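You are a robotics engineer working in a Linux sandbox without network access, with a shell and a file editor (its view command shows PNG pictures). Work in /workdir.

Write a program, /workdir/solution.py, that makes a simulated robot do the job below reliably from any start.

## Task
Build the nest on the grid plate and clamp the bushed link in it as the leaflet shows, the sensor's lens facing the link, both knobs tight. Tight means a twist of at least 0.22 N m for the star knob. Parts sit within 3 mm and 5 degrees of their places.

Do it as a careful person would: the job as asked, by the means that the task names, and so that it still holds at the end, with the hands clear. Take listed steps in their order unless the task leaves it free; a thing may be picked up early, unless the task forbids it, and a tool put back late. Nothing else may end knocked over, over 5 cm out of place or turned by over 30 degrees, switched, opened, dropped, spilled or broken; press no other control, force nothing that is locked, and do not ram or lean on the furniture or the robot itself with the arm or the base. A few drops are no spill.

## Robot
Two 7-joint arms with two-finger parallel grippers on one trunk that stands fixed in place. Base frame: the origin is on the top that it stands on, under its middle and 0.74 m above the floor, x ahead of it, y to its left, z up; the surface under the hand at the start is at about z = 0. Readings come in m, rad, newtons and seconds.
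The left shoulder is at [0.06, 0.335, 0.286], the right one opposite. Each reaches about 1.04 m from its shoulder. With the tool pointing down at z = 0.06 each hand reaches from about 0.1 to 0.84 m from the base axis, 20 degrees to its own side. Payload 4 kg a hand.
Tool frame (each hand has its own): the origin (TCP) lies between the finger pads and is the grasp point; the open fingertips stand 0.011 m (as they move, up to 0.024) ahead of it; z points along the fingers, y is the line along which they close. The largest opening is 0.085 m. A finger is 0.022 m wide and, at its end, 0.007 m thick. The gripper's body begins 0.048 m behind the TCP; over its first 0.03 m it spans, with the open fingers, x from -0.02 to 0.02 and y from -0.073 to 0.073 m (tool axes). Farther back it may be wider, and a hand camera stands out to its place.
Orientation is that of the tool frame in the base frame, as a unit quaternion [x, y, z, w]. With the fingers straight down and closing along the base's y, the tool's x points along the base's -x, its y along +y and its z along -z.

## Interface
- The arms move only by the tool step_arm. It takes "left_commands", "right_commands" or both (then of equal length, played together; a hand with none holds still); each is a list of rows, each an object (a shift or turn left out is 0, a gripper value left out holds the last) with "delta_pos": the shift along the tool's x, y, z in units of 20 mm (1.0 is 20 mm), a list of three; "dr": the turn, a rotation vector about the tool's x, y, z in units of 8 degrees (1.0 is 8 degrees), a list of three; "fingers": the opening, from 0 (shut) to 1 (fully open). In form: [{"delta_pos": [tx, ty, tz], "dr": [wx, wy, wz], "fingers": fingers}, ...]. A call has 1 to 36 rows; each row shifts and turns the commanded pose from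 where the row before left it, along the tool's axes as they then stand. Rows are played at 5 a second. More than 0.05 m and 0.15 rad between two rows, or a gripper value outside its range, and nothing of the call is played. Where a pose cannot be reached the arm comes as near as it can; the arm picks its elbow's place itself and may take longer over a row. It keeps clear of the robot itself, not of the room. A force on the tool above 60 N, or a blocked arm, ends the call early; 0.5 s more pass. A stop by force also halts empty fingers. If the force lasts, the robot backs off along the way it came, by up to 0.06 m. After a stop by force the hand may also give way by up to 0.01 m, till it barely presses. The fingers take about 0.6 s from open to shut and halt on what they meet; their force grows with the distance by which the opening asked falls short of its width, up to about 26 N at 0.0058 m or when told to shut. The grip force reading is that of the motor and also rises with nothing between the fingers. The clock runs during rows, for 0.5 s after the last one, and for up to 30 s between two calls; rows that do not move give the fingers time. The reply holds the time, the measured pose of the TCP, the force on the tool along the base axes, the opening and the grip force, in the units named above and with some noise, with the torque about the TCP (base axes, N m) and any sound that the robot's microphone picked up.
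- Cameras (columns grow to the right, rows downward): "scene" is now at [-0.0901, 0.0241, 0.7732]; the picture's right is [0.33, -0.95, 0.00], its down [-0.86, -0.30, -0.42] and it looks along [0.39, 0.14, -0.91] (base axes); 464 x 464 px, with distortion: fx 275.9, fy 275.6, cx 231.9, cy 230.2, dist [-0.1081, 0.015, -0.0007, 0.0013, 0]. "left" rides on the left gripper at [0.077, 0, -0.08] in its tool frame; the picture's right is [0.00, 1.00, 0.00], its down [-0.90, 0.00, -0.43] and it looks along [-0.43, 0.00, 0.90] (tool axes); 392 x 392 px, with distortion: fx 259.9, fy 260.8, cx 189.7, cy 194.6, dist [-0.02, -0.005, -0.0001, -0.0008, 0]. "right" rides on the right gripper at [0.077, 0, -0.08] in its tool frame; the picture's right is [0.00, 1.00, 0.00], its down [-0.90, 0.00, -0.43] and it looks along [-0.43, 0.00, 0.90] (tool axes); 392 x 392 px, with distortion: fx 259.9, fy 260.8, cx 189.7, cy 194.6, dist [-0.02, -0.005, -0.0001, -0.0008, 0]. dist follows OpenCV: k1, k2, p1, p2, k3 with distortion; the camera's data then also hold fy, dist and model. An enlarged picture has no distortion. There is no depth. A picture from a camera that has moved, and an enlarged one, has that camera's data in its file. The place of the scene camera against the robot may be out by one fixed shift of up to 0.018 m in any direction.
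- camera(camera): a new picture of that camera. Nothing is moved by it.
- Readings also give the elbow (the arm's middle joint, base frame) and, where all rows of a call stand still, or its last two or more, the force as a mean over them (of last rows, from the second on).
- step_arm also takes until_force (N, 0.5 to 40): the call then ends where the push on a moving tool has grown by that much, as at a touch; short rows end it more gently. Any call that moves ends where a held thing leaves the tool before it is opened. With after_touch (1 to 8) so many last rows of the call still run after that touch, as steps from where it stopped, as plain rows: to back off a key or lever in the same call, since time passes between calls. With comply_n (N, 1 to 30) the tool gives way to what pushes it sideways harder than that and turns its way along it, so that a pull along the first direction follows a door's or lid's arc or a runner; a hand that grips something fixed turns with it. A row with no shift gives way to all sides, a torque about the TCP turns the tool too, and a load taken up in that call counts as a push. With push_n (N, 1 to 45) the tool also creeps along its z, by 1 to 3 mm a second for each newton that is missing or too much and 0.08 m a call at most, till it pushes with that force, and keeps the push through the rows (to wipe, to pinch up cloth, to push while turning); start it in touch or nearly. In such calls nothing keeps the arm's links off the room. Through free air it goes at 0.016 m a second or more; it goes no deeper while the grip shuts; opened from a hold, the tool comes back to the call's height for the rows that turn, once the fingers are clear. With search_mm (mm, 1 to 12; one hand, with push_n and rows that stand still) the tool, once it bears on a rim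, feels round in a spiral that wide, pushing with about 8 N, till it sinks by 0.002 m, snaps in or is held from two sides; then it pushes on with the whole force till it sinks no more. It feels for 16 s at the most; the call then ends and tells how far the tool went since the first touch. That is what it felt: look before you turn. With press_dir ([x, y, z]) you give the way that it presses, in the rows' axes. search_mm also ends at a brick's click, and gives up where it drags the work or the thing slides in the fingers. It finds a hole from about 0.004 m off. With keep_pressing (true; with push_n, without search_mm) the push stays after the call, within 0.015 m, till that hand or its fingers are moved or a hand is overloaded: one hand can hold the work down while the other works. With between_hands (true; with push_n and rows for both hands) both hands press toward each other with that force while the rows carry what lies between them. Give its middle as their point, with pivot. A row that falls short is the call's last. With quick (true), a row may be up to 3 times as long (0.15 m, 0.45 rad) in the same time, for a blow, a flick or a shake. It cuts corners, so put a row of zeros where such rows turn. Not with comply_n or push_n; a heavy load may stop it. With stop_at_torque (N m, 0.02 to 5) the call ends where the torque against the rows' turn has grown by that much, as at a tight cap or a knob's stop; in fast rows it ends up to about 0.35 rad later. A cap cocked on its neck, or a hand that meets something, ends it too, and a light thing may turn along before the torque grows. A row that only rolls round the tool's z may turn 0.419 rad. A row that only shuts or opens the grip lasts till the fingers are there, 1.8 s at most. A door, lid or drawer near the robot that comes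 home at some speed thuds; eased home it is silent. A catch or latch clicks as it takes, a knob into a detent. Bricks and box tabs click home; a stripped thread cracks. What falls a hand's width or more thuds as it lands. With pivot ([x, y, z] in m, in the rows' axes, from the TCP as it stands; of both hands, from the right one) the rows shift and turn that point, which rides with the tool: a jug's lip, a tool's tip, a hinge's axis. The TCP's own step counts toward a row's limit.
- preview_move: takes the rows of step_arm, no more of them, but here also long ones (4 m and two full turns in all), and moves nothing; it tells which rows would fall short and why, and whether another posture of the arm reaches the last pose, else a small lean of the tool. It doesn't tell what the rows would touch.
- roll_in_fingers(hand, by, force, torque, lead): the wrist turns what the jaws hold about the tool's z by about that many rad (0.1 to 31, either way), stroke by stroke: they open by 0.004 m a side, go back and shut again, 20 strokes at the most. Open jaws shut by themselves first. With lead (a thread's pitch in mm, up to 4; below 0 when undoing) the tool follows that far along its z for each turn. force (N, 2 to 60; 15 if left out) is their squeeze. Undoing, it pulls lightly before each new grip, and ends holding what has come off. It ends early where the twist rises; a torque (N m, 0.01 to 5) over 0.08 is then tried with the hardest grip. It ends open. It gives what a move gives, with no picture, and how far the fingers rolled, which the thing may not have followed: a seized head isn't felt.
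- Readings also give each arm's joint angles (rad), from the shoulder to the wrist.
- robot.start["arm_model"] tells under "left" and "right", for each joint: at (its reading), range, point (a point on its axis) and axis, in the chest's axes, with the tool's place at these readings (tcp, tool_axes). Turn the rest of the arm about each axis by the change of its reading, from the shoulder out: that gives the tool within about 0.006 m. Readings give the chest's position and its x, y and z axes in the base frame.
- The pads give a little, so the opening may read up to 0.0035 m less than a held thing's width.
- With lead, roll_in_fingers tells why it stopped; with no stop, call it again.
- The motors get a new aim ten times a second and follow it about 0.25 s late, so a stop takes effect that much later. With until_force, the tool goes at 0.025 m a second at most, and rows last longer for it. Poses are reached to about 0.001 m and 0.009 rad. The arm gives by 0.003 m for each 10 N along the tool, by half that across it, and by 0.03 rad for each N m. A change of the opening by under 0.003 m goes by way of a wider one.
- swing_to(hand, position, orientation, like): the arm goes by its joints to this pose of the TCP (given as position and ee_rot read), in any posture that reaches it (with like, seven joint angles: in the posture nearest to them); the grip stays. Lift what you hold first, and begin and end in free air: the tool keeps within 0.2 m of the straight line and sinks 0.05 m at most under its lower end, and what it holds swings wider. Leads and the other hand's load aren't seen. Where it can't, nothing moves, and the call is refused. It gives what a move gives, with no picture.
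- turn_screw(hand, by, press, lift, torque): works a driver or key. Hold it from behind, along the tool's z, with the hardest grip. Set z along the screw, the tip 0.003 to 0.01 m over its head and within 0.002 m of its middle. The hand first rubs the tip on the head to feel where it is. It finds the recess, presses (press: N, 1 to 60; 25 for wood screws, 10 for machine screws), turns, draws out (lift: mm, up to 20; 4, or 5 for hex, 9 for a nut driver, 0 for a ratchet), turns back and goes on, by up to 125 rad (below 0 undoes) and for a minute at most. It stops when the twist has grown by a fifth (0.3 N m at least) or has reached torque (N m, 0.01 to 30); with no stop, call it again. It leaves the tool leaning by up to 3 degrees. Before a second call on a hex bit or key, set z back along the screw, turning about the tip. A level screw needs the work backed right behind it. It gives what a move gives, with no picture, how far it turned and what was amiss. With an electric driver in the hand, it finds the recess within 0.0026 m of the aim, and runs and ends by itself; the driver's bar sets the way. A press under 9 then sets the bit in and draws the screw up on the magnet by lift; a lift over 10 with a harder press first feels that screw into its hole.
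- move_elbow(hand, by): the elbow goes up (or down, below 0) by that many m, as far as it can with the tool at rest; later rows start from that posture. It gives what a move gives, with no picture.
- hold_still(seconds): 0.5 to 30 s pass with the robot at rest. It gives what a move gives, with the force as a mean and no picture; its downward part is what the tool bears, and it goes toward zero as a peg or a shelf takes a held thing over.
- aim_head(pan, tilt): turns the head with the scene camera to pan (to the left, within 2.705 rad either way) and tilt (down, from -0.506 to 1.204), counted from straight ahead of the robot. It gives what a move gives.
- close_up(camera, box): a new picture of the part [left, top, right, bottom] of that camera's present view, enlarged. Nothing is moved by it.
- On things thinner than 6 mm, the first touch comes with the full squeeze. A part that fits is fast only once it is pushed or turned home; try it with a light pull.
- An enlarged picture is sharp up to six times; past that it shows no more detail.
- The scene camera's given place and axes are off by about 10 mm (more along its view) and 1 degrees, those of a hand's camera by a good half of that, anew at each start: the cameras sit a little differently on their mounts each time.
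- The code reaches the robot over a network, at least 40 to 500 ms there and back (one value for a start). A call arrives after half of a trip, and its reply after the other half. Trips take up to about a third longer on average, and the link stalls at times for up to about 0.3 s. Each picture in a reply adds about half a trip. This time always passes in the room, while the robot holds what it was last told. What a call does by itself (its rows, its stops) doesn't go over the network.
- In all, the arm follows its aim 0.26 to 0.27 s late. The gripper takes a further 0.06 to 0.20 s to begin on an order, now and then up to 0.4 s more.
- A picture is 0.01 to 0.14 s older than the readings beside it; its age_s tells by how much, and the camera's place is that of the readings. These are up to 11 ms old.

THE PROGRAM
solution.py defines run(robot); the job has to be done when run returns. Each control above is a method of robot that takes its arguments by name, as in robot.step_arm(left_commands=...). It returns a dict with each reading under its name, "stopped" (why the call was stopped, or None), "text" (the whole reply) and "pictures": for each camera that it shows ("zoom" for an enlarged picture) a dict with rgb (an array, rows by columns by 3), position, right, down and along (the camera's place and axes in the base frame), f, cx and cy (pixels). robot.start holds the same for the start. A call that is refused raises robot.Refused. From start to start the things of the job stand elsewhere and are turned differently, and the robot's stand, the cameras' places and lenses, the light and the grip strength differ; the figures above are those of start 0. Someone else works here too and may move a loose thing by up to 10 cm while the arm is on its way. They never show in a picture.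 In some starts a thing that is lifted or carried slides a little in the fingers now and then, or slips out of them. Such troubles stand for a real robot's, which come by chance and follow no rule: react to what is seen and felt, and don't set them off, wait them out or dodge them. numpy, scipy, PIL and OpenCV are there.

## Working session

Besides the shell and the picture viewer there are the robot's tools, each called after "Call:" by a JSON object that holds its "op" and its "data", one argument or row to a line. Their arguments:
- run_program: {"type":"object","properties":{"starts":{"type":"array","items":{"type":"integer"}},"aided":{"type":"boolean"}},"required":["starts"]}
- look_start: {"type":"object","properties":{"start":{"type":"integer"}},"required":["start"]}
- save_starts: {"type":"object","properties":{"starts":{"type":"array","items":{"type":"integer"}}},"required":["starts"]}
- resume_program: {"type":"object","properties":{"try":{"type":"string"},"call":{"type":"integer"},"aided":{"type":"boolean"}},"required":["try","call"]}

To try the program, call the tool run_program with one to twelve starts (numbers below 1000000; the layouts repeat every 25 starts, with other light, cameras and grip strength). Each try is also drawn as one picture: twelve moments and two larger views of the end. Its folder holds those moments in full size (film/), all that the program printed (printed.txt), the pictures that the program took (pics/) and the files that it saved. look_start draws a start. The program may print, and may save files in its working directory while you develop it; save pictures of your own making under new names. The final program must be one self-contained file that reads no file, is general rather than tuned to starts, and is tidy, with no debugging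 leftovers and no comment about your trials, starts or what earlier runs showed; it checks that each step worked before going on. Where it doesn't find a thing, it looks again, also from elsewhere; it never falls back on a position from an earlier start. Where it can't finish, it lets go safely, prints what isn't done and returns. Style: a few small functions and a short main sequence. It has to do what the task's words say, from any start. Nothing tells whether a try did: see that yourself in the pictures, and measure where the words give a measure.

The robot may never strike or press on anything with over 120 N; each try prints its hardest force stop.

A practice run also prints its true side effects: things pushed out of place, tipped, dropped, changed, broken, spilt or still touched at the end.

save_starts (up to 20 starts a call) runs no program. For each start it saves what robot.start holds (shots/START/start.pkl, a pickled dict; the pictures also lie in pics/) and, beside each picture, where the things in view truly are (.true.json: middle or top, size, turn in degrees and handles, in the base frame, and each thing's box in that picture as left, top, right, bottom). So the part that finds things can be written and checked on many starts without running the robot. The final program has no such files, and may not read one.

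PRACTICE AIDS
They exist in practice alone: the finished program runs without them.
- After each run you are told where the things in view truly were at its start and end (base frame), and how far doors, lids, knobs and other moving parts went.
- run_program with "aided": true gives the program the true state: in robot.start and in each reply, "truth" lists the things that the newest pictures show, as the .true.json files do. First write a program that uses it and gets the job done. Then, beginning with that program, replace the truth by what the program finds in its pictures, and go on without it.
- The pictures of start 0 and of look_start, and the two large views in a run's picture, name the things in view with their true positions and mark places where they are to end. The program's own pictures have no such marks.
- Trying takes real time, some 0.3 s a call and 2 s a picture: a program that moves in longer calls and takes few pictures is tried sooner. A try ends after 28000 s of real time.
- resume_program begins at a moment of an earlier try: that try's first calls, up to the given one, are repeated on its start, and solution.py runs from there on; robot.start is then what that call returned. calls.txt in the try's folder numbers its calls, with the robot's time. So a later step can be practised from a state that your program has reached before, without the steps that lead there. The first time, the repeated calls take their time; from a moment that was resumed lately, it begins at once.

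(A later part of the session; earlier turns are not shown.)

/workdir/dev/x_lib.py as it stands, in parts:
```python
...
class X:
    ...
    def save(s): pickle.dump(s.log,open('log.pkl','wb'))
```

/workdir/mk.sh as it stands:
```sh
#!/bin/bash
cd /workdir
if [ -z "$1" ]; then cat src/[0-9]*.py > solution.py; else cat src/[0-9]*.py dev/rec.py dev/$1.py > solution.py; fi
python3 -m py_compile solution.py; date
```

View /workdir/runs/034_start74/film.png

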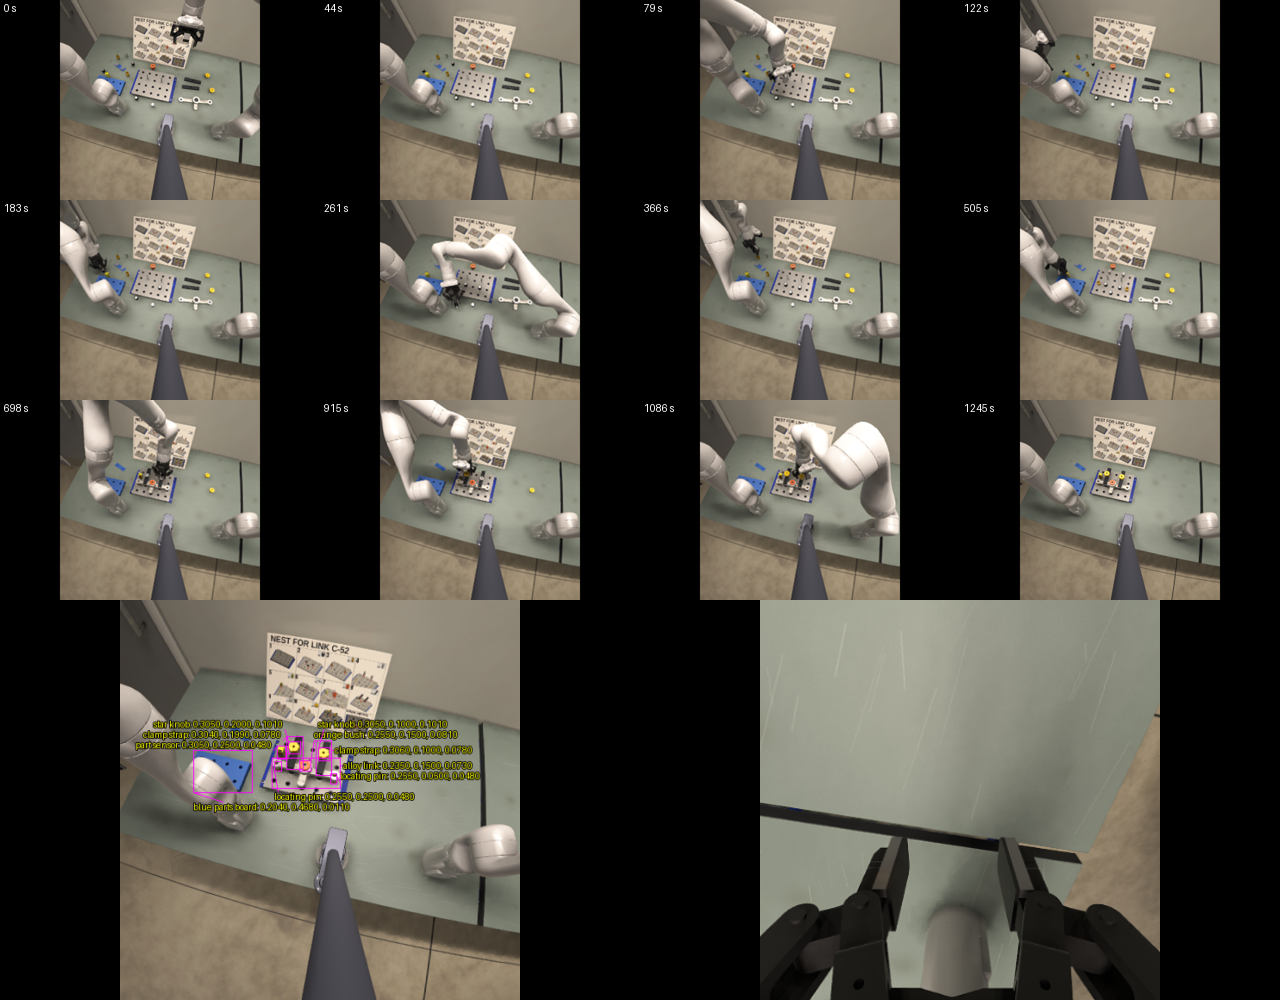

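View /workdir/runs/034_start75/film.png

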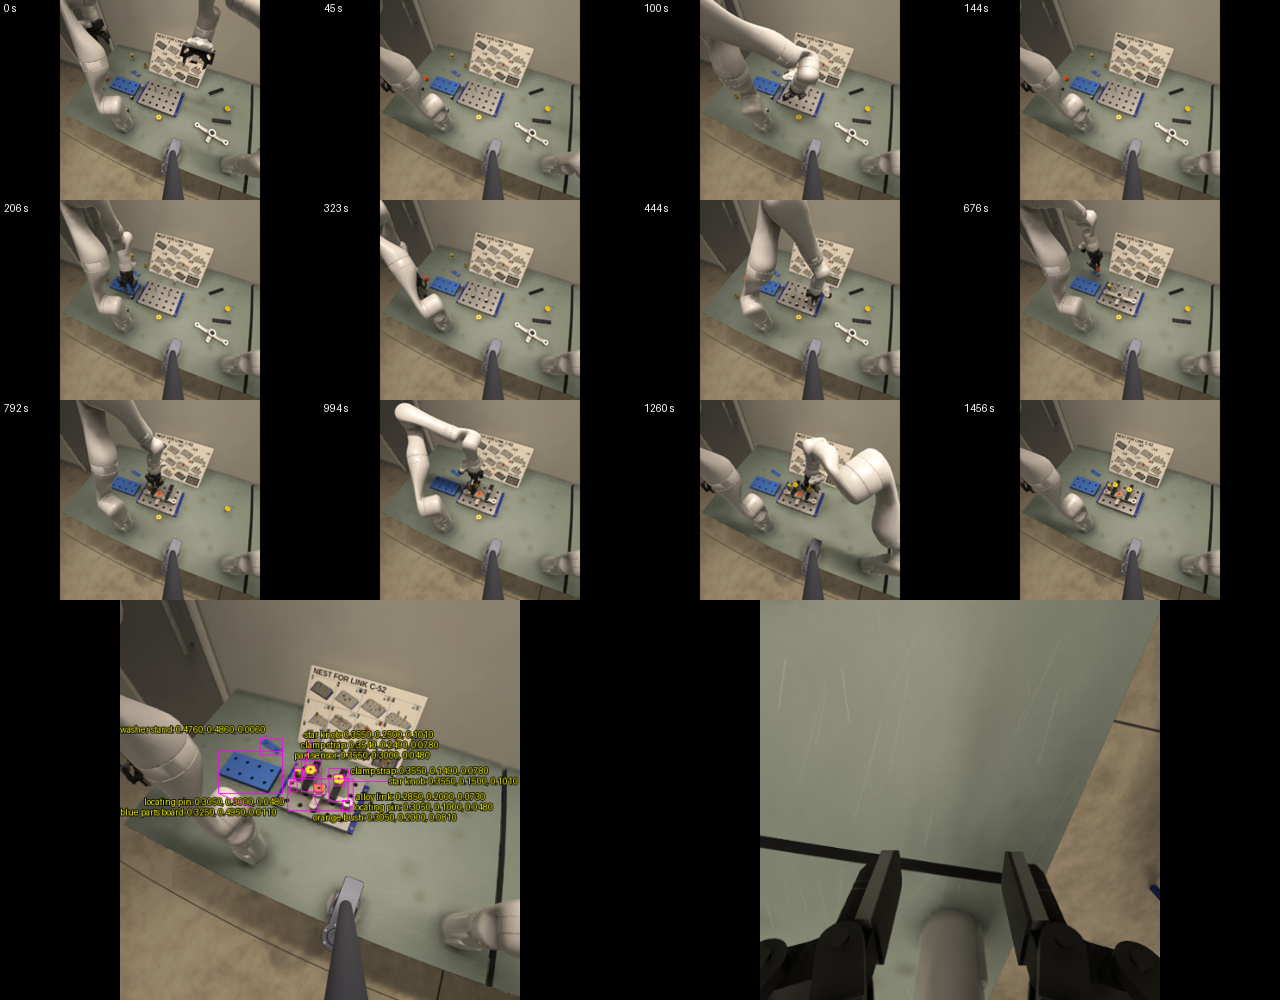

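```bash
cd /workdir; cp solution.py /tmp/final_034.py; ls runs/034_start75/pics | wc -l; ls runs/034_start75/pics | head -130 | grep png | tr '\n' ' '; awk '{print $1,$2,$4}' runs/034_start75/calls.txt | sed -n 90,200p | tr '\n' ';'
```

```text
298
000_left.png 000_right.png 000_scene.png 004_right.png 007_right.png 009_right.png 012_right.png 015_right.png 017_right.png 025_zoom.png 026_scene.png 030_left.png 032_left.png 035_left.png 040_left.png 044_left.png 046_left.png 053_zoom.png 055_zoom.png 056_zoom.png 057_zoom.png 058_zoom.png 059_zoom.png 060_zoom.png 061_zoom.png 062_zoom.png 063_zoom.png 065_zoom.png 066_zoom.png 067_zoom.png 068_zoom.png 069_zoom.png 071_zoom.png 072_zoom.png 073_zoom.png 074_zoom.png 076_zoom.png 077_zoom.png 078_zoom.png 079_zoom.png 080_zoom.png 081_zoom.png 082_zoom.png 085_left.png 086_zoom.png 087_zoom.png 088_zoom.png 089_zoom.png 092_zoom.png 094_zoom.png 098_left.png 099_zoom.png 109_left.png 110_zoom.png 111_zoom.png 113_zoom.png 116_zoom.png 122_left.png 123_zoom.png 128_zoom.png 134_zoom.png 140_zoom.png 155_right.png 156_zoom.png 162_zoom.png 90 188.9 close_up;91 195.2 swing_to;92 195.5 close_up;93 200.4 step_arm;94 203.1 swing_to;95 205.7 swing_to;96 207.1 swing_to;97 207.4 camera;98 208.0 close_up;99 209.8 step_arm;100 212.3 step_arm;101 213.5 step_arm;102 215.8 step_arm;103 216.1 close_up;104 218.0 swing_to;105 220.7 swing_to;106 223.5 swing_to;107 224.9 swing_to;108 225.3 close_up;109 227.3 step_arm;110 230.6 step_arm;111 231.8 step_arm;112 234.1 step_arm;113 234.4 close_up;114 237.1 swing_to;115 239.6 swing_to;116 242.2 swing_to;117 244.7 swing_to;118 247.4 swing_to;119 249.1 step_arm;120 251.8 swing_to;121 254.8 swing_to;122 257.4 swing_to;123 259.9 swing_to;124 266.5 swing_to;125 273.0 swing_to;126 273.3 camera;127 273.8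 close_up;128 275.7 step_arm;129 278.1 step_arm;130 279.4 step_arm;131 281.7 step_arm;132 282.0 close_up;133 283.8 swing_to;134 286.5 swing_to;135 286.9 close_up;136 288.9 step_arm;137 292.2 step_arm;138 293.6 step_arm;139 296.1 step_arm;140 296.4 close_up;141 302.4 swing_to;142 304.9 swing_to;143 307.7 swing_to;144 310.5 swing_to;145 313.2 swing_to;146 316.1 swing_to;147 317.3 step_arm;148 319.9 swing_to;149 320.2 camera;150 320.7 close_up;151 322.8 step_arm;152 325.4 step_arm;153 326.9 step_arm;154 329.1 step_arm;155 329.5 close_up;156 331.8 swing_to;157 334.6 swing_to;158 337.4 swing_to;159 340.1 swing_to;160 342.9 swing_to;161 344.5 swing_to;162 347.0 step_arm;163 348.5 step_arm;164 350.8 step_arm;165 352.4 swing_to;166 355.3 swing_to;167 358.1 swing_to;168 360.9 swing_to;169 363.8 swing_to;170 366.2 swing_to;171 368.6 swing_to;172 370.9 swing_to;173 373.3 swing_to;174 374.6 swing_to;175 374.9 camera;176 375.5 close_up;177 377.3 step_arm;178 380.0 step_arm;179 381.4 step_arm;180 383.7 step_arm;181 384.0 close_up;182 385.7 swing_to;183 388.3 swing_to;184 389.6 swing_to;185 389.9 close_up;186 391.9 step_arm;187 395.2 step_arm;188 396.5 step_arm;189 398.7 step_arm;190 399.1 close_up;191 400.9 swing_to;192 403.6 swing_to;193 406.3 swing_to;194 409.0 swing_to;195 411.8 swing_to;196 413.1 step_arm;197 415.8 swing_to;198 418.4 swing_to;199 419.6 swing_to;200 420.0 camera;
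```

```bash
cd /workdir; awk '{print $1,$2,$4}' runs/034_start75/calls.txt | sed -n 62,92p | tr '\n' ';'; python3 - <<'EOF'
from PIL import Image,ImageDraw
n=['085_left','086_zoom','087_zoom','088_zoom','089_zoom','092_zoom','094_zoom','098_left','099_zoom','109_left','110_zoom','111_zoom','113_zoom','116_zoom','122_left','123_zoom']
M=Image.new('RGB',(1280,1280))
for i,x in enumerate(n):
    im=Image.open(f'/workdir/runs/034_start75/pics/{x}.png').convert('RGB').resize((320,320)); ImageDraw.Draw(im).text((4,4),x,fill='red'); M.paste(im,(i%4*320,i//4*320))
M.save('/workdir/v/m75.png')
EOF
```

```text
62 141.4 close_up;63 142.2 close_up;64 143.7 close_up;65 146.4 swing_to;66 146.7 camera;67 147.8 close_up;68 148.3 close_up;69 148.8 close_up;70 149.9 close_up;71 152.2 swing_to;72 152.6 close_up;73 160.1 swing_to;74 160.4 close_up;75 165.5 step_arm;76 167.7 swing_to;77 168.1 camera;78 168.7 close_up;79 170.5 step_arm;80 173.2 step_arm;81 174.6 step_arm;82 176.1 step_arm;83 178.6 step_arm;84 180.9 swing_to;85 182.5 step_arm;86 182.9 camera;87 183.6 close_up;88 184.6 close_up;89 188.6 swing_to;90 188.9 close_up;91 195.2 swing_to;92 195.5 close_up;
```

View /workdir/v/m75.png

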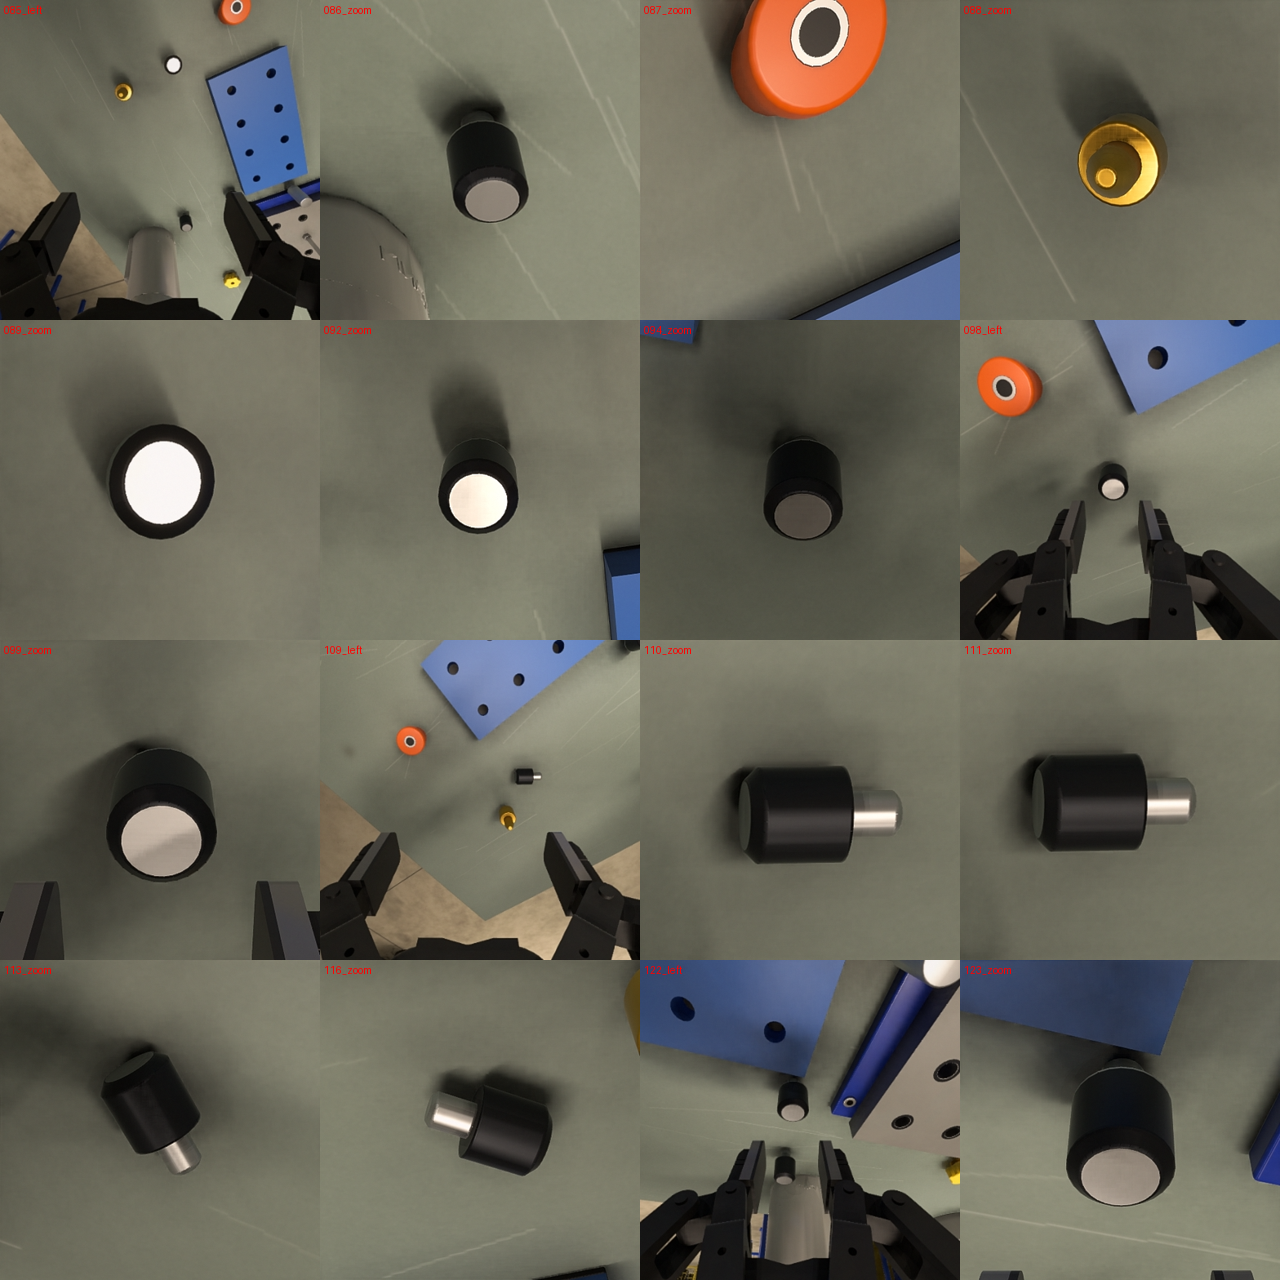

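```bash
cd /workdir; cat > solution.py <<'EOF'
def run(robot):
    s=robot.start
    print(s['t'],s['left_position'],s['left_ee_rot'],s['left_opening'],s['left_force'],s['stopped'])
    for c in ('left','scene','left'):
        r=robot.camera(camera=c); print(r['t'],[(t['centre'],t.get('tilt')) for t in r['truth'] if 'pad' in t['name']])
EOF
```

```text
(no output)
```

Call:
{"op": "resume_program", "data": {
  "try": "034_start75",
  "call": 80,
  "aided": true
}}

```text
start 75: the program crashed; ended at 174 s after 1 calls; force stops 0; side effects: none; picture: runs/035_start75/film.png
truly, at the start (base frame, m): rest pad middle [0.148, 0.374, 0.019], turned -78.0 degrees; rest pad middle [0.247, 0.39, 0.019], turned 144.0 degrees; rest pad middle [0.23, 0.643, 0.019], turned -127.0 degrees; part sensor middle [0.612, 0.585, 0.03], turned -53.0 degrees; locating pin middle [0.561, 0.433, 0.03], turned 92.0 degrees; heel post middle [0.355, 0.356, 0.027], turned -50.0 degrees; heel post middle [0.482, 0.148, 0.027], turned 15.0 degrees; alloy link middle [0.185, -0.186, 0.017], turned -103.0 degrees; orange bush middle [0.325, 0.672, 0.018], turned -85.0 degrees; clamp strap middle [0.541, -0.169, 0.006], turned 42.0 degrees; thick washer middle [0.484, 0.515, 0.011], turned -107.0 degrees; clamp strap middle [0.315, -0.244, 0.006], turned 13.0 degrees; thick washer middle [0.467, 0.457, 0.011], turned -107.0 degrees; star knob middle [0.183, 0.156, 0.011], turned 83.0 degrees; star knob middle [0.416, -0.264, 0.011], turned -97.0 degrees; blue parts board middle [0.325, 0.495, 0.011], turned -90.0 degrees
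truly, at the end (base frame, m): rest pad middle [0.148, 0.374, 0.019], turned -78.0 degrees; rest pad middle [0.247, 0.39, 0.019], turned 144.0 degrees; rest pad middle [0.182, 0.579, 0.012], turned 143.0 degrees; part sensor middle [0.612, 0.585, 0.03], turned -53.0 degrees; locating pin middle [0.153, 0.639, 0.03], turned 25.0 degrees; locating pin middle [0.561, 0.433, 0.03], turned 92.0 degrees; heel post middle [0.355, 0.356, 0.027], turned -50.0 degrees; heel post middle [0.482, 0.148, 0.027], turned 15.0 degrees; alloy link middle [0.185, -0.186, 0.017], turned -103.0 degrees; orange bush middle [0.325, 0.672, 0.018], turned -85.0 degrees; clamp strap middle [0.541, -0.169, 0.006], turned 42.0 degrees; thick washer middle [0.484, 0.515, 0.011], turned -107.0 degrees; clamp strap middle [0.315, -0.244, 0.006], turned 13.0 degrees; thick washer middle [0.467, 0.457, 0.011], turned -107.0 degrees; star knob middle [0.183, 0.156, 0.011], turned 83.0 degrees; star knob middle [0.416, -0.264, 0.011], turned -97.0 degrees
173.2 [0.2304, 0.6417, 0.0429] [0.972, -0.234, -0.001, 0.001] 0.034 [0.0, -0.1, -0.5] None
Traceback (most recent call last):
  File "solution.py", line 5, in run
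    r=robot.camera(camera=c); print(r['t'],[(t['centre'],t.get('tilt')) for t in r['truth'] if 'pad' in t['name']])
                                    ~^^^^^
KeyError: 't'
```

Call:
{"op": "resume_program", "data": {
  "try": "034_start75",
  "call": 78,
  "aided": true
}}

```text
start 75: the program crashed; ended at 169 s after 1 calls; force stops 0; side effects: none; picture: runs/036_start75/film.png
truly, at the start (base frame, m): rest pad middle [0.148, 0.374, 0.019], turned -78.0 degrees; rest pad middle [0.247, 0.39, 0.019], turned 144.0 degrees; rest pad middle [0.23, 0.643, 0.019], turned -127.0 degrees; part sensor middle [0.612, 0.585, 0.03], turned -53.0 degrees; locating pin middle [0.561, 0.433, 0.03], turned 92.0 degrees; heel post middle [0.355, 0.356, 0.027], turned -50.0 degrees; heel post middle [0.482, 0.148, 0.027], turned 15.0 degrees; alloy link middle [0.185, -0.186, 0.017], turned -103.0 degrees; orange bush middle [0.325, 0.672, 0.018], turned -85.0 degrees; clamp strap middle [0.541, -0.169, 0.006], turned 42.0 degrees; thick washer middle [0.484, 0.515, 0.011], turned -107.0 degrees; clamp strap middle [0.315, -0.244, 0.006], turned 13.0 degrees; thick washer middle [0.467, 0.457, 0.011], turned -107.0 degrees; star knob middle [0.183, 0.156, 0.011], turned 83.0 degrees; star knob middle [0.416, -0.264, 0.011], turned -97.0 degrees; blue parts board middle [0.325, 0.495, 0.011], turned -90.0 degrees
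truly, at the end (base frame, m): rest pad middle [0.148, 0.374, 0.019], turned -78.0 degrees; rest pad middle [0.247, 0.39, 0.019], turned 144.0 degrees; rest pad middle [0.23, 0.643, 0.019], turned -127.0 degrees; part sensor middle [0.612, 0.585, 0.03], turned -53.0 degrees; locating pin middle [0.561, 0.433, 0.03], turned 92.0 degrees; heel post middle [0.355, 0.356, 0.027], turned -50.0 degrees; heel post middle [0.482, 0.148, 0.027], turned 15.0 degrees; alloy link middle [0.185, -0.186, 0.017], turned -103.0 degrees; orange bush middle [0.325, 0.672, 0.018], turned -85.0 degrees; clamp strap middle [0.541, -0.169, 0.006], turned 42.0 degrees; thick washer middle [0.484, 0.515, 0.011], turned -107.0 degrees; clamp strap middle [0.315, -0.244, 0.006], turned 13.0 degrees; thick washer middle [0.467, 0.457, 0.011], turned -107.0 degrees; star knob middle [0.183, 0.156, 0.011], turned 83.0 degrees; star knob middle [0.416, -0.264, 0.011], turned -97.0 degrees; blue parts board middle [0.325, 0.495, 0.011], turned -90.0 degrees
168.7 [0.2308, 0.6433, 0.0921] [0.972, -0.234, -0.001, 0.001] 0.0336 [-0.7, -0.8, 0.3] None
Traceback (most recent call last):
  File "solution.py", line 5, in run
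    r=robot.camera(camera=c); print(r['t'],[(t['centre'],t.get('tilt')) for t in r['truth'] if 'pad' in t['name']])
                                    ~^^^^^
KeyError: 't'
```

```bash
cd /workdir; ./mk.sh; cmp solution.py /tmp/final_034.py && echo same
```

```text
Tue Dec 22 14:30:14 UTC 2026
same
```

Call:
{"op": "run_program", "data": {
  "starts": [80,81,82,83,84,85]
}}

```text
start 80: the program ran to its end; ended at 1215 s after 494 calls; force stops 0; side effects: none; picture: runs/037_start80/film.png
truly, at the start (base frame, m): rest pad middle [0.419, 0.577, 0.019], turned -169.0 degrees; rest pad middle [0.504, 0.447, 0.019], turned -82.0 degrees; part sensor middle [0.19, 0.347, 0.03], turned -79.0 degrees; locating pin middle [0.297, 0.58, 0.03], turned -172.0 degrees; heel post middle [0.37, 0.613, 0.027], turned 103.0 degrees; heel post middle [0.436, 0.414, 0.027], turned -100.0 degrees; alloy link middle [0.233, -0.262, 0.017], turned 89.0 degrees; orange bush middle [0.111, 0.199, 0.018], turned -84.0 degrees; clamp strap middle [0.311, -0.138, 0.006], turned 2.0 degrees; thick washer middle [0.372, 0.424, 0.011], turned -81.0 degrees; clamp strap middle [0.417, 0.257, 0.006], turned -1.0 degrees; thick washer middle [0.381, 0.365, 0.011], turned -81.0 degrees; star knob middle [0.484, -0.162, 0.011], turned 123.0 degrees; star knob middle [0.358, -0.296, 0.011], turned 172.0 degrees; leaflet middle [0.564, 0.15, 0.133], turned -90.0 degrees; blue parts board middle [0.275, 0.445, 0.011], turned -90.0 degrees
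truly, at the end (base frame, m): part sensor middle [0.305, 0.25, 0.048], turned -90.0 degrees; heel post middle [0.355, 0.2, 0.045], turned -32.0 degrees; heel post middle [0.355, 0.1, 0.045], turned -115.0 degrees; alloy link middle [0.235, 0.15, 0.073], turned -90.0 degrees; orange bush middle [0.255, 0.15, 0.081], turned -99.0 degrees; clamp strap middle [0.306, 0.199, 0.078], turned 90.0 degrees; thick washer middle [0.305, 0.099, 0.087], turned -81.0 degrees; clamp strap middle [0.305, 0.1, 0.078], turned -90.0 degrees; star knob middle [0.305, 0.2, 0.101], turned 43.0 degrees; star knob middle [0.305, 0.1, 0.101], turned 171.0 degrees; blue parts board middle [0.275, 0.445, 0.011], turned -90.0 degrees; washer stand middle [0.376, 0.395, 0.006], turned -81.0 degrees
A pad is in its place.
A pad is in its place.
A pad is in its place.
A pin is in its place.
A pin is in its place.
A post is in its place.
A post is in its place.
A sensor is in its place.
A link is in its place.
A bush is in its place.
A strap is in its place.
A strap is in its place.
A washer is in its place.
A washer is in its place.
The knob bears a twist of 0.58 N m.
A knob is in its place.
The knob bears a twist of 0.59 N m.
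A knob is in its place.
The nest is built and both knobs are tight.

start 81: the program ran to its end; ended at 1511 s after 648 calls; force stops 0; side effects: none; picture: runs/037_start81/film.png
truly, at the start (base frame, m): rest pad middle [0.248, 0.374, 0.019], turned -131.0 degrees; rest pad middle [0.52, 0.445, 0.019], turned -73.0 degrees; rest pad middle [0.471, 0.629, 0.019], turned -141.0 degrees; part sensor middle [0.114, 0.269, 0.03], turned 9.0 degrees; locating pin middle [0.442, 0.385, 0.03], turned -4.0 degrees; heel post middle [0.426, 0.529, 0.013], turned -92.0 degrees; heel post middle [0.4, 0.424, 0.027], turned -94.0 degrees; alloy link middle [0.175, -0.093, 0.017], turned -70.0 degrees; orange bush middle [0.509, 0.561, 0.018], turned 100.0 degrees; clamp strap middle [0.49, -0.122, 0.006], turned 20.0 degrees; thick washer middle [0.435, 0.565, 0.011], turned -90.0 degrees; clamp strap middle [0.299, -0.066, 0.006], turned -165.0 degrees; thick washer middle [0.435, 0.505, 0.011], turned -90.0 degrees; star knob middle [0.323, -0.243, 0.011], turned -14.0 degrees; star knob middle [0.392, -0.261, 0.011], turned -13.0 degrees; washer stand middle [0.435, 0.535, 0.006], turned -90.0 degrees
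truly, at the end (base frame, m): part sensor middle [0.355, 0.3, 0.048], turned -90.0 degrees; locating pin middle [0.305, 0.3, 0.048], turned 111.0 degrees; heel post middle [0.405, 0.15, 0.045], turned -109.0 degrees; alloy link middle [0.286, 0.2, 0.073], turned -90.0 degrees; orange bush middle [0.306, 0.2, 0.081], turned 54.0 degrees; clamp strap middle [0.354, 0.15, 0.078], turned 90.0 degrees; clamp strap middle [0.354, 0.249, 0.078], turned -90.0 degrees; thick washer middle [0.355, 0.15, 0.087], turned -136.0 degrees; star knob middle [0.355, 0.15, 0.101], turned 6.0 degrees; star knob middle [0.355, 0.25, 0.101], turned -24.0 degrees; blue parts board middle [0.325, 0.495, 0.011], turned -90.0 degrees; type block middle [0.335, -0.85, 0.01], turned -90.0 degrees; washer stand middle [0.433, 0.538, 0.006], turned -92.0 degrees
A pad is in its place.
A pad is in its place.
A pad is in its place.
A pin is in its place.
A pin is in its place.
A post is in its place.
Another go at the post: the fingers did not close on the post
A post is in its place.
Another go at the sensor: the sensor slipped out of the fingers
A sensor is in its place.
A link is in its place.
The bush is no longer where it was.
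Another go at the bush: the bush is not where it was
A bush is in its place.
A strap is in its place.
A strap is in its place.
A washer is in its place.
A washer is in its place.
The knob bears a twist of 0.54 N m.
A knob is in its place.
The knob bears a twist of 0.56 N m.
A knob is in its place.
The nest is built and both knobs are tight.

start 82: the program ran to its end; ended at 1629 s after 640 calls; force stops 0; side effects: none; picture: runs/037_start82/film.png
truly, at the start (base frame, m): rest pad middle [0.56, 0.487, 0.019], turned 48.0 degrees; rest pad middle [0.169, 0.374, 0.019], turned 99.0 degrees; rest pad middle [0.485, 0.463, 0.019], turned -65.0 degrees; part sensor middle [0.273, 0.318, 0.016], turned 68.0 degrees; locating pin middle [0.423, 0.483, 0.012], turned 82.0 degrees; locating pin middle [0.427, 0.361, 0.03], turned -73.0 degrees; heel post middle [0.411, 0.199, 0.027], turned -11.0 degrees; heel post middle [0.431, 0.431, 0.027], turned 26.0 degrees; alloy link middle [0.099, -0.126, 0.017], turned 171.0 degrees; orange bush middle [0.178, 0.625, 0.018], turned -34.0 degrees; clamp strap middle [0.296, -0.093, 0.006], turned -131.0 degrees; thick washer middle [0.385, 0.515, 0.011], turned -90.0 degrees; clamp strap middle [0.364, -0.293, 0.006], turned -121.0 degrees; thick washer middle [0.385, 0.455, 0.011], turned -90.0 degrees; star knob middle [0.264, -0.207, 0.011], turned -102.0 degrees; star knob middle [0.429, -0.058, 0.011], turned -82.0 degrees
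truly, at the end (base frame, m): rest pad middle [0.255, 0.2, 0.037], turned -99.0 degrees; rest pad middle [0.255, 0.1, 0.037], turned -110.0 degrees; part sensor middle [0.305, 0.25, 0.048], turned -90.0 degrees; locating pin middle [0.255, 0.25, 0.048], turned 36.0 degrees; locating pin middle [0.255, 0.05, 0.048], turned 152.0 degrees; heel post middle [0.355, 0.2, 0.045], turned 5.0 degrees; heel post middle [0.355, 0.1, 0.045], turned -58.0 degrees; alloy link middle [0.235, 0.149, 0.073], turned -90.0 degrees; orange bush middle [0.255, 0.15, 0.081], turned -169.0 degrees; clamp strap middle [0.305, 0.199, 0.078], turned -90.0 degrees; thick washer middle [0.305, 0.2, 0.087], turned -135.0 degrees; clamp strap middle [0.304, 0.099, 0.078], turned -90.0 degrees; thick washer middle [0.306, 0.1, 0.087], turned 0.0 degrees; star knob middle [0.305, 0.1, 0.101], turned -65.0 degrees; star knob middle [0.305, 0.2, 0.101], turned -114.0 degrees; blue parts board middle [0.275, 0.445, 0.011], turned -90.0 degrees
A pad is in its place.
A pad is in its place.
A pad is in its place.
A pin is in its place.
A pin is in its place.
Another go at the post: the post slipped out of the fingers
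A post is in its place.
A post is in its place.
Another go at the sensor: the fingers did not close on the sensor
A sensor is in its place.
A link is in its place.
A bush is in its place.
A strap is in its place.
A strap is in its place.
A washer is in its place.
A washer is in its place.
Another go at the knob: the knob slipped out of the fingers
The knob bears a twist of 0.61 N m.
A knob is in its place.
The knob bears a twist of 0.58 N m.
A knob is in its place.
The nest is built and both knobs are tight.

start 83: the program ran to its end; ended at 1254 s after 509 calls; force stops 0; side effects: none; picture: runs/037_start83/film.png
truly, at the start (base frame, m): rest pad middle [0.168, 0.249, 0.019], turned 49.0 degrees; rest pad middle [0.141, 0.328, 0.019], turned -4.0 degrees; rest pad middle [0.193, 0.33, 0.019], turned 155.0 degrees; part sensor middle [0.324, 0.364, 0.022], turned 27.0 degrees; locating pin middle [0.598, 0.614, 0.03], turned 156.0 degrees; heel post middle [0.543, 0.467, 0.027], turned 157.0 degrees; heel post middle [0.472, 0.346, 0.027], turned -8.0 degrees; alloy link middle [0.141, -0.046, 0.017], turned -95.0 degrees; orange bush middle [0.456, 0.631, 0.018], turned 48.0 degrees; clamp strap middle [0.265, -0.086, 0.006], turned -2.0 degrees; thick washer middle [0.476, 0.545, 0.011], turned -120.0 degrees; clamp strap middle [0.423, -0.103, 0.006], turned 162.0 degrees; thick washer middle [0.445, 0.494, 0.011], turned -120.0 degrees; star knob middle [0.318, -0.268, 0.011], turned 22.0 degrees; star knob middle [0.627, -0.17, 0.011], turned -112.0 degrees; washer stand middle [0.461, 0.519, 0.006], turned -120.0 degrees
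truly, at the end (base frame, m): rest pad middle [0.305, 0.15, 0.037], turned 49.0 degrees; part sensor middle [0.355, 0.3, 0.048], turned -90.0 degrees; locating pin middle [0.305, 0.1, 0.048], turned 6.0 degrees; alloy link middle [0.285, 0.2, 0.073], turned -90.0 degrees; orange bush middle [0.305, 0.2, 0.081], turned 3.0 degrees; clamp strap middle [0.354, 0.25, 0.078], turned 91.0 degrees; clamp strap middle [0.354, 0.15, 0.078], turned -89.0 degrees; thick washer middle [0.355, 0.15, 0.087], turned -159.0 degrees; star knob middle [0.355, 0.25, 0.101], turned 20.0 degrees; star knob middle [0.355, 0.15, 0.101], turned -108.0 degrees; blue parts board middle [0.34, 0.5, 0.011], turned -88.0 degrees; figure one punch middle [0.361, -0.77, 0.03], turned -90.0 degrees; type block middle [0.335, -0.85, 0.01], turned -90.0 degrees; washer stand middle [0.461, 0.519, 0.006], turned -121.0 degrees
A pad is in its place.
A pad is in its place.
A pad is in its place.
A pin is in its place.
A pin is in its place.
A post is in its place.
A post is in its place.
Another go at the sensor: the sensor slipped out of the fingers
A sensor is in its place.
A link is in its place.
A bush is in its place.
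A strap is in its place.
A strap is in its place.
A washer is in its place.
A washer is in its place.
The knob bears a twist of 0.62 N m.
A knob is in its place.
The knob bears a twist of 0.60 N m.
A knob is in its place.
The nest is built and both knobs are tight.

start 84: the program ran to its end; ended at 1218 s after 489 calls; force stops 0; side effects: none; picture: runs/037_start84/film.png
truly, at the start (base frame, m): rest pad middle [0.361, 0.661, 0.019], turned 34.0 degrees; rest pad middle [0.182, 0.394, 0.019], turned 67.0 degrees; rest pad middle [0.225, 0.495, 0.019], turned -125.0 degrees; part sensor middle [0.448, 0.418, 0.03], turned 74.0 degrees; locating pin middle [0.583, 0.575, 0.03], turned 84.0 degrees; heel post middle [0.214, 0.298, 0.027], turned -137.0 degrees; heel post middle [0.161, 0.298, 0.027], turned -178.0 degrees; alloy link middle [0.249, -0.191, 0.017], turned -112.0 degrees; orange bush middle [0.457, 0.355, 0.018], turned -80.0 degrees; clamp strap middle [0.378, -0.06, 0.006], turned -14.0 degrees; thick washer middle [0.431, 0.543, 0.011], turned -77.0 degrees; clamp strap middle [0.536, -0.094, 0.006], turned -105.0 degrees; thick washer middle [0.444, 0.485, 0.011], turned -77.0 degrees; star knob middle [0.253, -0.028, 0.011], turned 71.0 degrees; star knob middle [0.459, 0.185, 0.011], turned -13.0 degrees; washer stand middle [0.438, 0.514, 0.006], turned -77.0 degrees
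truly, at the end (base frame, m): rest pad middle [0.305, 0.15, 0.037], turned 18.0 degrees; part sensor middle [0.355, 0.3, 0.048], turned -90.0 degrees; locating pin middle [0.305, 0.3, 0.048], turned 21.0 degrees; locating pin middle [0.305, 0.1, 0.048], turned -66.0 degrees; alloy link middle [0.285, 0.2, 0.073], turned -90.0 degrees; orange bush middle [0.305, 0.2, 0.081], turned -139.0 degrees; clamp strap middle [0.355, 0.25, 0.078], turned 90.0 degrees; thick washer middle [0.355, 0.15, 0.087], turned -93.0 degrees; clamp strap middle [0.356, 0.149, 0.078], turned -90.0 degrees; star knob middle [0.355, 0.25, 0.101], turned 64.0 degrees; star knob middle [0.355, 0.15, 0.101], turned -100.0 degrees; blue parts board middle [0.325, 0.495, 0.011], turned -90.0 degrees; type block middle [0.335, -0.85, 0.01], turned -90.0 degrees; washer stand middle [0.438, 0.514, 0.006], turned -78.0 degrees
A pad is in its place.
A pad is in its place.
A pad is in its place.
A pin is in its place.
A pin is in its place.
A post is in its place.
A post is in its place.
A sensor is in its place.
A link is in its place.
A bush is in its place.
A strap is in its place.
A strap is in its place.
A washer is in its place.
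A washer is in its place.
The knob bears a twist of 0.63 N m.
A knob is in its place.
The knob bears a twist of 0.59 N m.
A knob is in its place.
The nest is built and both knobs are tight.

start 85: the program ran to its end; ended at 1686 s after 702 calls; force stops 0; side effects: none; picture: runs/037_start85/film.png
truly, at the start (base frame, m): rest pad middle [0.456, 0.354, 0.019], turned 21.0 degrees; rest pad middle [0.474, 0.41, 0.019], turned 131.0 degrees; part sensor middle [0.447, 0.293, 0.03], turned 95.0 degrees; locating pin middle [0.217, 0.434, 0.012], turned -86.0 degrees; locating pin middle [0.347, 0.356, 0.03], turned -10.0 degrees; heel post middle [0.415, 0.417, 0.027], turned 112.0 degrees; alloy link middle [0.248, -0.144, 0.017], turned -89.0 degrees; clamp strap middle [0.129, 0.166, 0.006], turned 21.0 degrees; thick washer middle [0.491, 0.595, 0.011], turned -99.0 degrees; clamp strap middle [0.46, -0.019, 0.006], turned 174.0 degrees; thick washer middle [0.482, 0.536, 0.011], turned -99.0 degrees; star knob middle [0.522, -0.143, 0.011], turned -49.0 degrees; star knob middle [0.353, -0.304, 0.011], turned -53.0 degrees; washer stand middle [0.486, 0.565, 0.006], turned -99.0 degrees; blue parts board middle [0.325, 0.495, 0.011], turned -90.0 degrees; leaflet middle [0.614, 0.2, 0.133], turned -90.0 degrees
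truly, at the end (base frame, m): rest pad middle [0.305, 0.15, 0.037], turned 116.0 degrees; part sensor middle [0.355, 0.3, 0.048], turned -90.0 degrees; locating pin middle [0.305, 0.1, 0.048], turned -159.0 degrees; alloy link middle [0.285, 0.2, 0.073], turned -90.0 degrees; orange bush middle [0.305, 0.2, 0.081], turned 64.0 degrees; clamp strap middle [0.354, 0.149, 0.078], turned -89.0 degrees; clamp strap middle [0.355, 0.249, 0.078], turned 89.0 degrees; thick washer middle [0.355, 0.149, 0.087], turned 95.0 degrees; star knob middle [0.355, 0.25, 0.101], turned -145.0 degrees; star knob middle [0.355, 0.15, 0.101], turned -94.0 degrees; blue parts board middle [0.325, 0.495, 0.011], turned -90.0 degrees; type block middle [0.335, -0.85, 0.01], turned -90.0 degrees; washer stand middle [0.486, 0.565, 0.006], turned -99.0 degrees
A pad is in its place.
A pad is in its place.
A pad is in its place.
A pin is in its place.
A pin is in its place.
Another go at the post: the post slipped out of the fingers
A post is in its place.
A post is in its place.
Another go at the sensor: the sensor slipped out of the fingers
Another go at the sensor: the fingers did not close on the sensor
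Another go at the sensor: the sensor slipped out of the fingers
A sensor is in its place.
A link is in its place.
A bush is in its place.
A strap is in its place.
A strap is in its place.
A washer is in its place.
A washer is in its place.
The knob bears a twist of 0.60 N m.
A knob is in its place.
The knob bears a twist of 0.60 N m.
A knob is in its place.
The nest is built and both knobs are tight.
```

```bash
cd /workdir; cat > dev/miss.py <<'EOF'
import sys,os
from PIL import Image,ImageDraw
rows=[]
for run in sys.argv[1:]:
    calls=[l.split() for l in open(f'runs/{run}/calls.txt') if l[0].isdigit()]
    pics=sorted(p for p in os.listdir(f'runs/{run}/pics') if p.endswith('png') and not p.startswith('000'))
    idx=[i for i,c in enumerate(calls) if c[3] in('camera','close_up')]
    print(run,len(pics),len(idx))
    names=[c[3] for c in calls]
    for k,i in enumerate(idx):
        if names[i+1:i+6]==['step_arm']*5 and names[i+6] not in('step_arm','close_up','roll_in_fingers'):
            print('  miss at call',calls[i],pics[k]); rows.append((run,pics[k-2:k+4]))
M=Image.new('RGB',(6*260,260*len(rows)))
for r,(run,ps) in enumerate(rows):
    for c,p in enumerate(ps):
        im=Image.open(f'runs/{run}/pics/{p}').convert('RGB').resize((260,260)); ImageDraw.Draw(im).text((4,4),run[-2:]+' '+p,fill='red'); M.paste(im,(c*260,r*260))
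M.save('v/miss.png')
EOF
python3 dev/miss.py 037_start81 037_start82 037_start85
```

```text
037_start81 187 187
  miss at call ['227', '436.8', 's', 'close_up'] 265_zoom.png
037_start82 184 184
  miss at call ['288', '590.1', 's', 'close_up'] 332_zoom.png
037_start85 204 204
  miss at call ['368', '710.7', 's', 'close_up'] 415_zoom.png
```

View /workdir/v/miss.png

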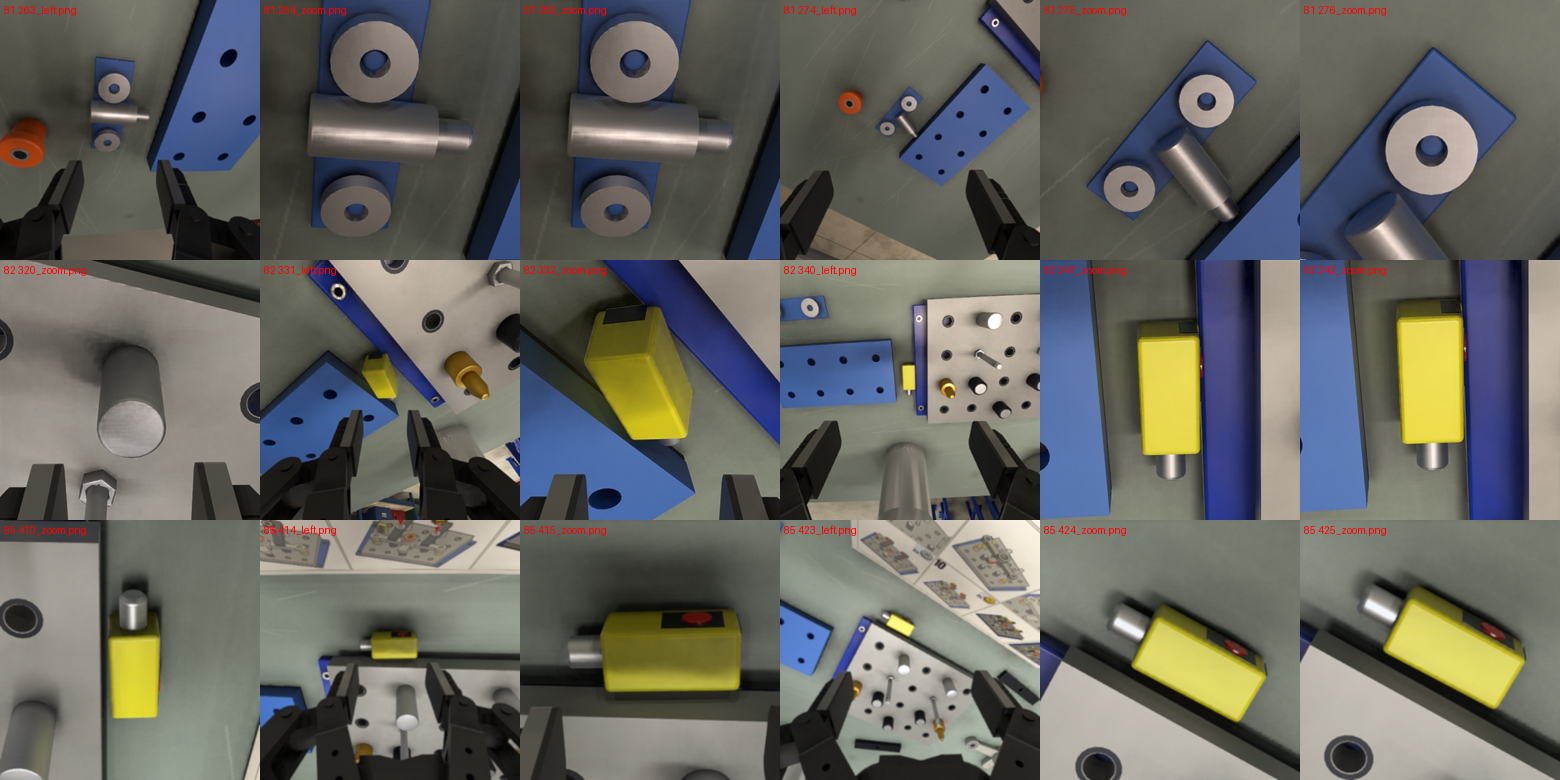

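```bash
cd /workdir && cmp solution.py /tmp/final_034.py && echo same && wc solution.py && ls && ls src && cat mk.sh
```

```text
same
  2138  13991 106273 solution.py
__pycache__
cal0.py
dev
lay.py
mk.sh
mont.py
pics
runs
shots
showlog.py
solution.py
src
start0
v
00_head.py
10_shapes.py
15_parts.py
16_seats.py
20_view.py
30_arm.py
40_cell.py
50_room.py
55_calib.py
60_find.py
65_search.py
70_plan.py
80_steps.py
90_main.py
#!/bin/bash
cd /workdir
if [ -z "$1" ]; then cat src/[0-9]*.py > solution.py; else cat src/[0-9]*.py dev/rec.py dev/$1.py > solution.py; fi
python3 -m py_compile solution.py; date
```

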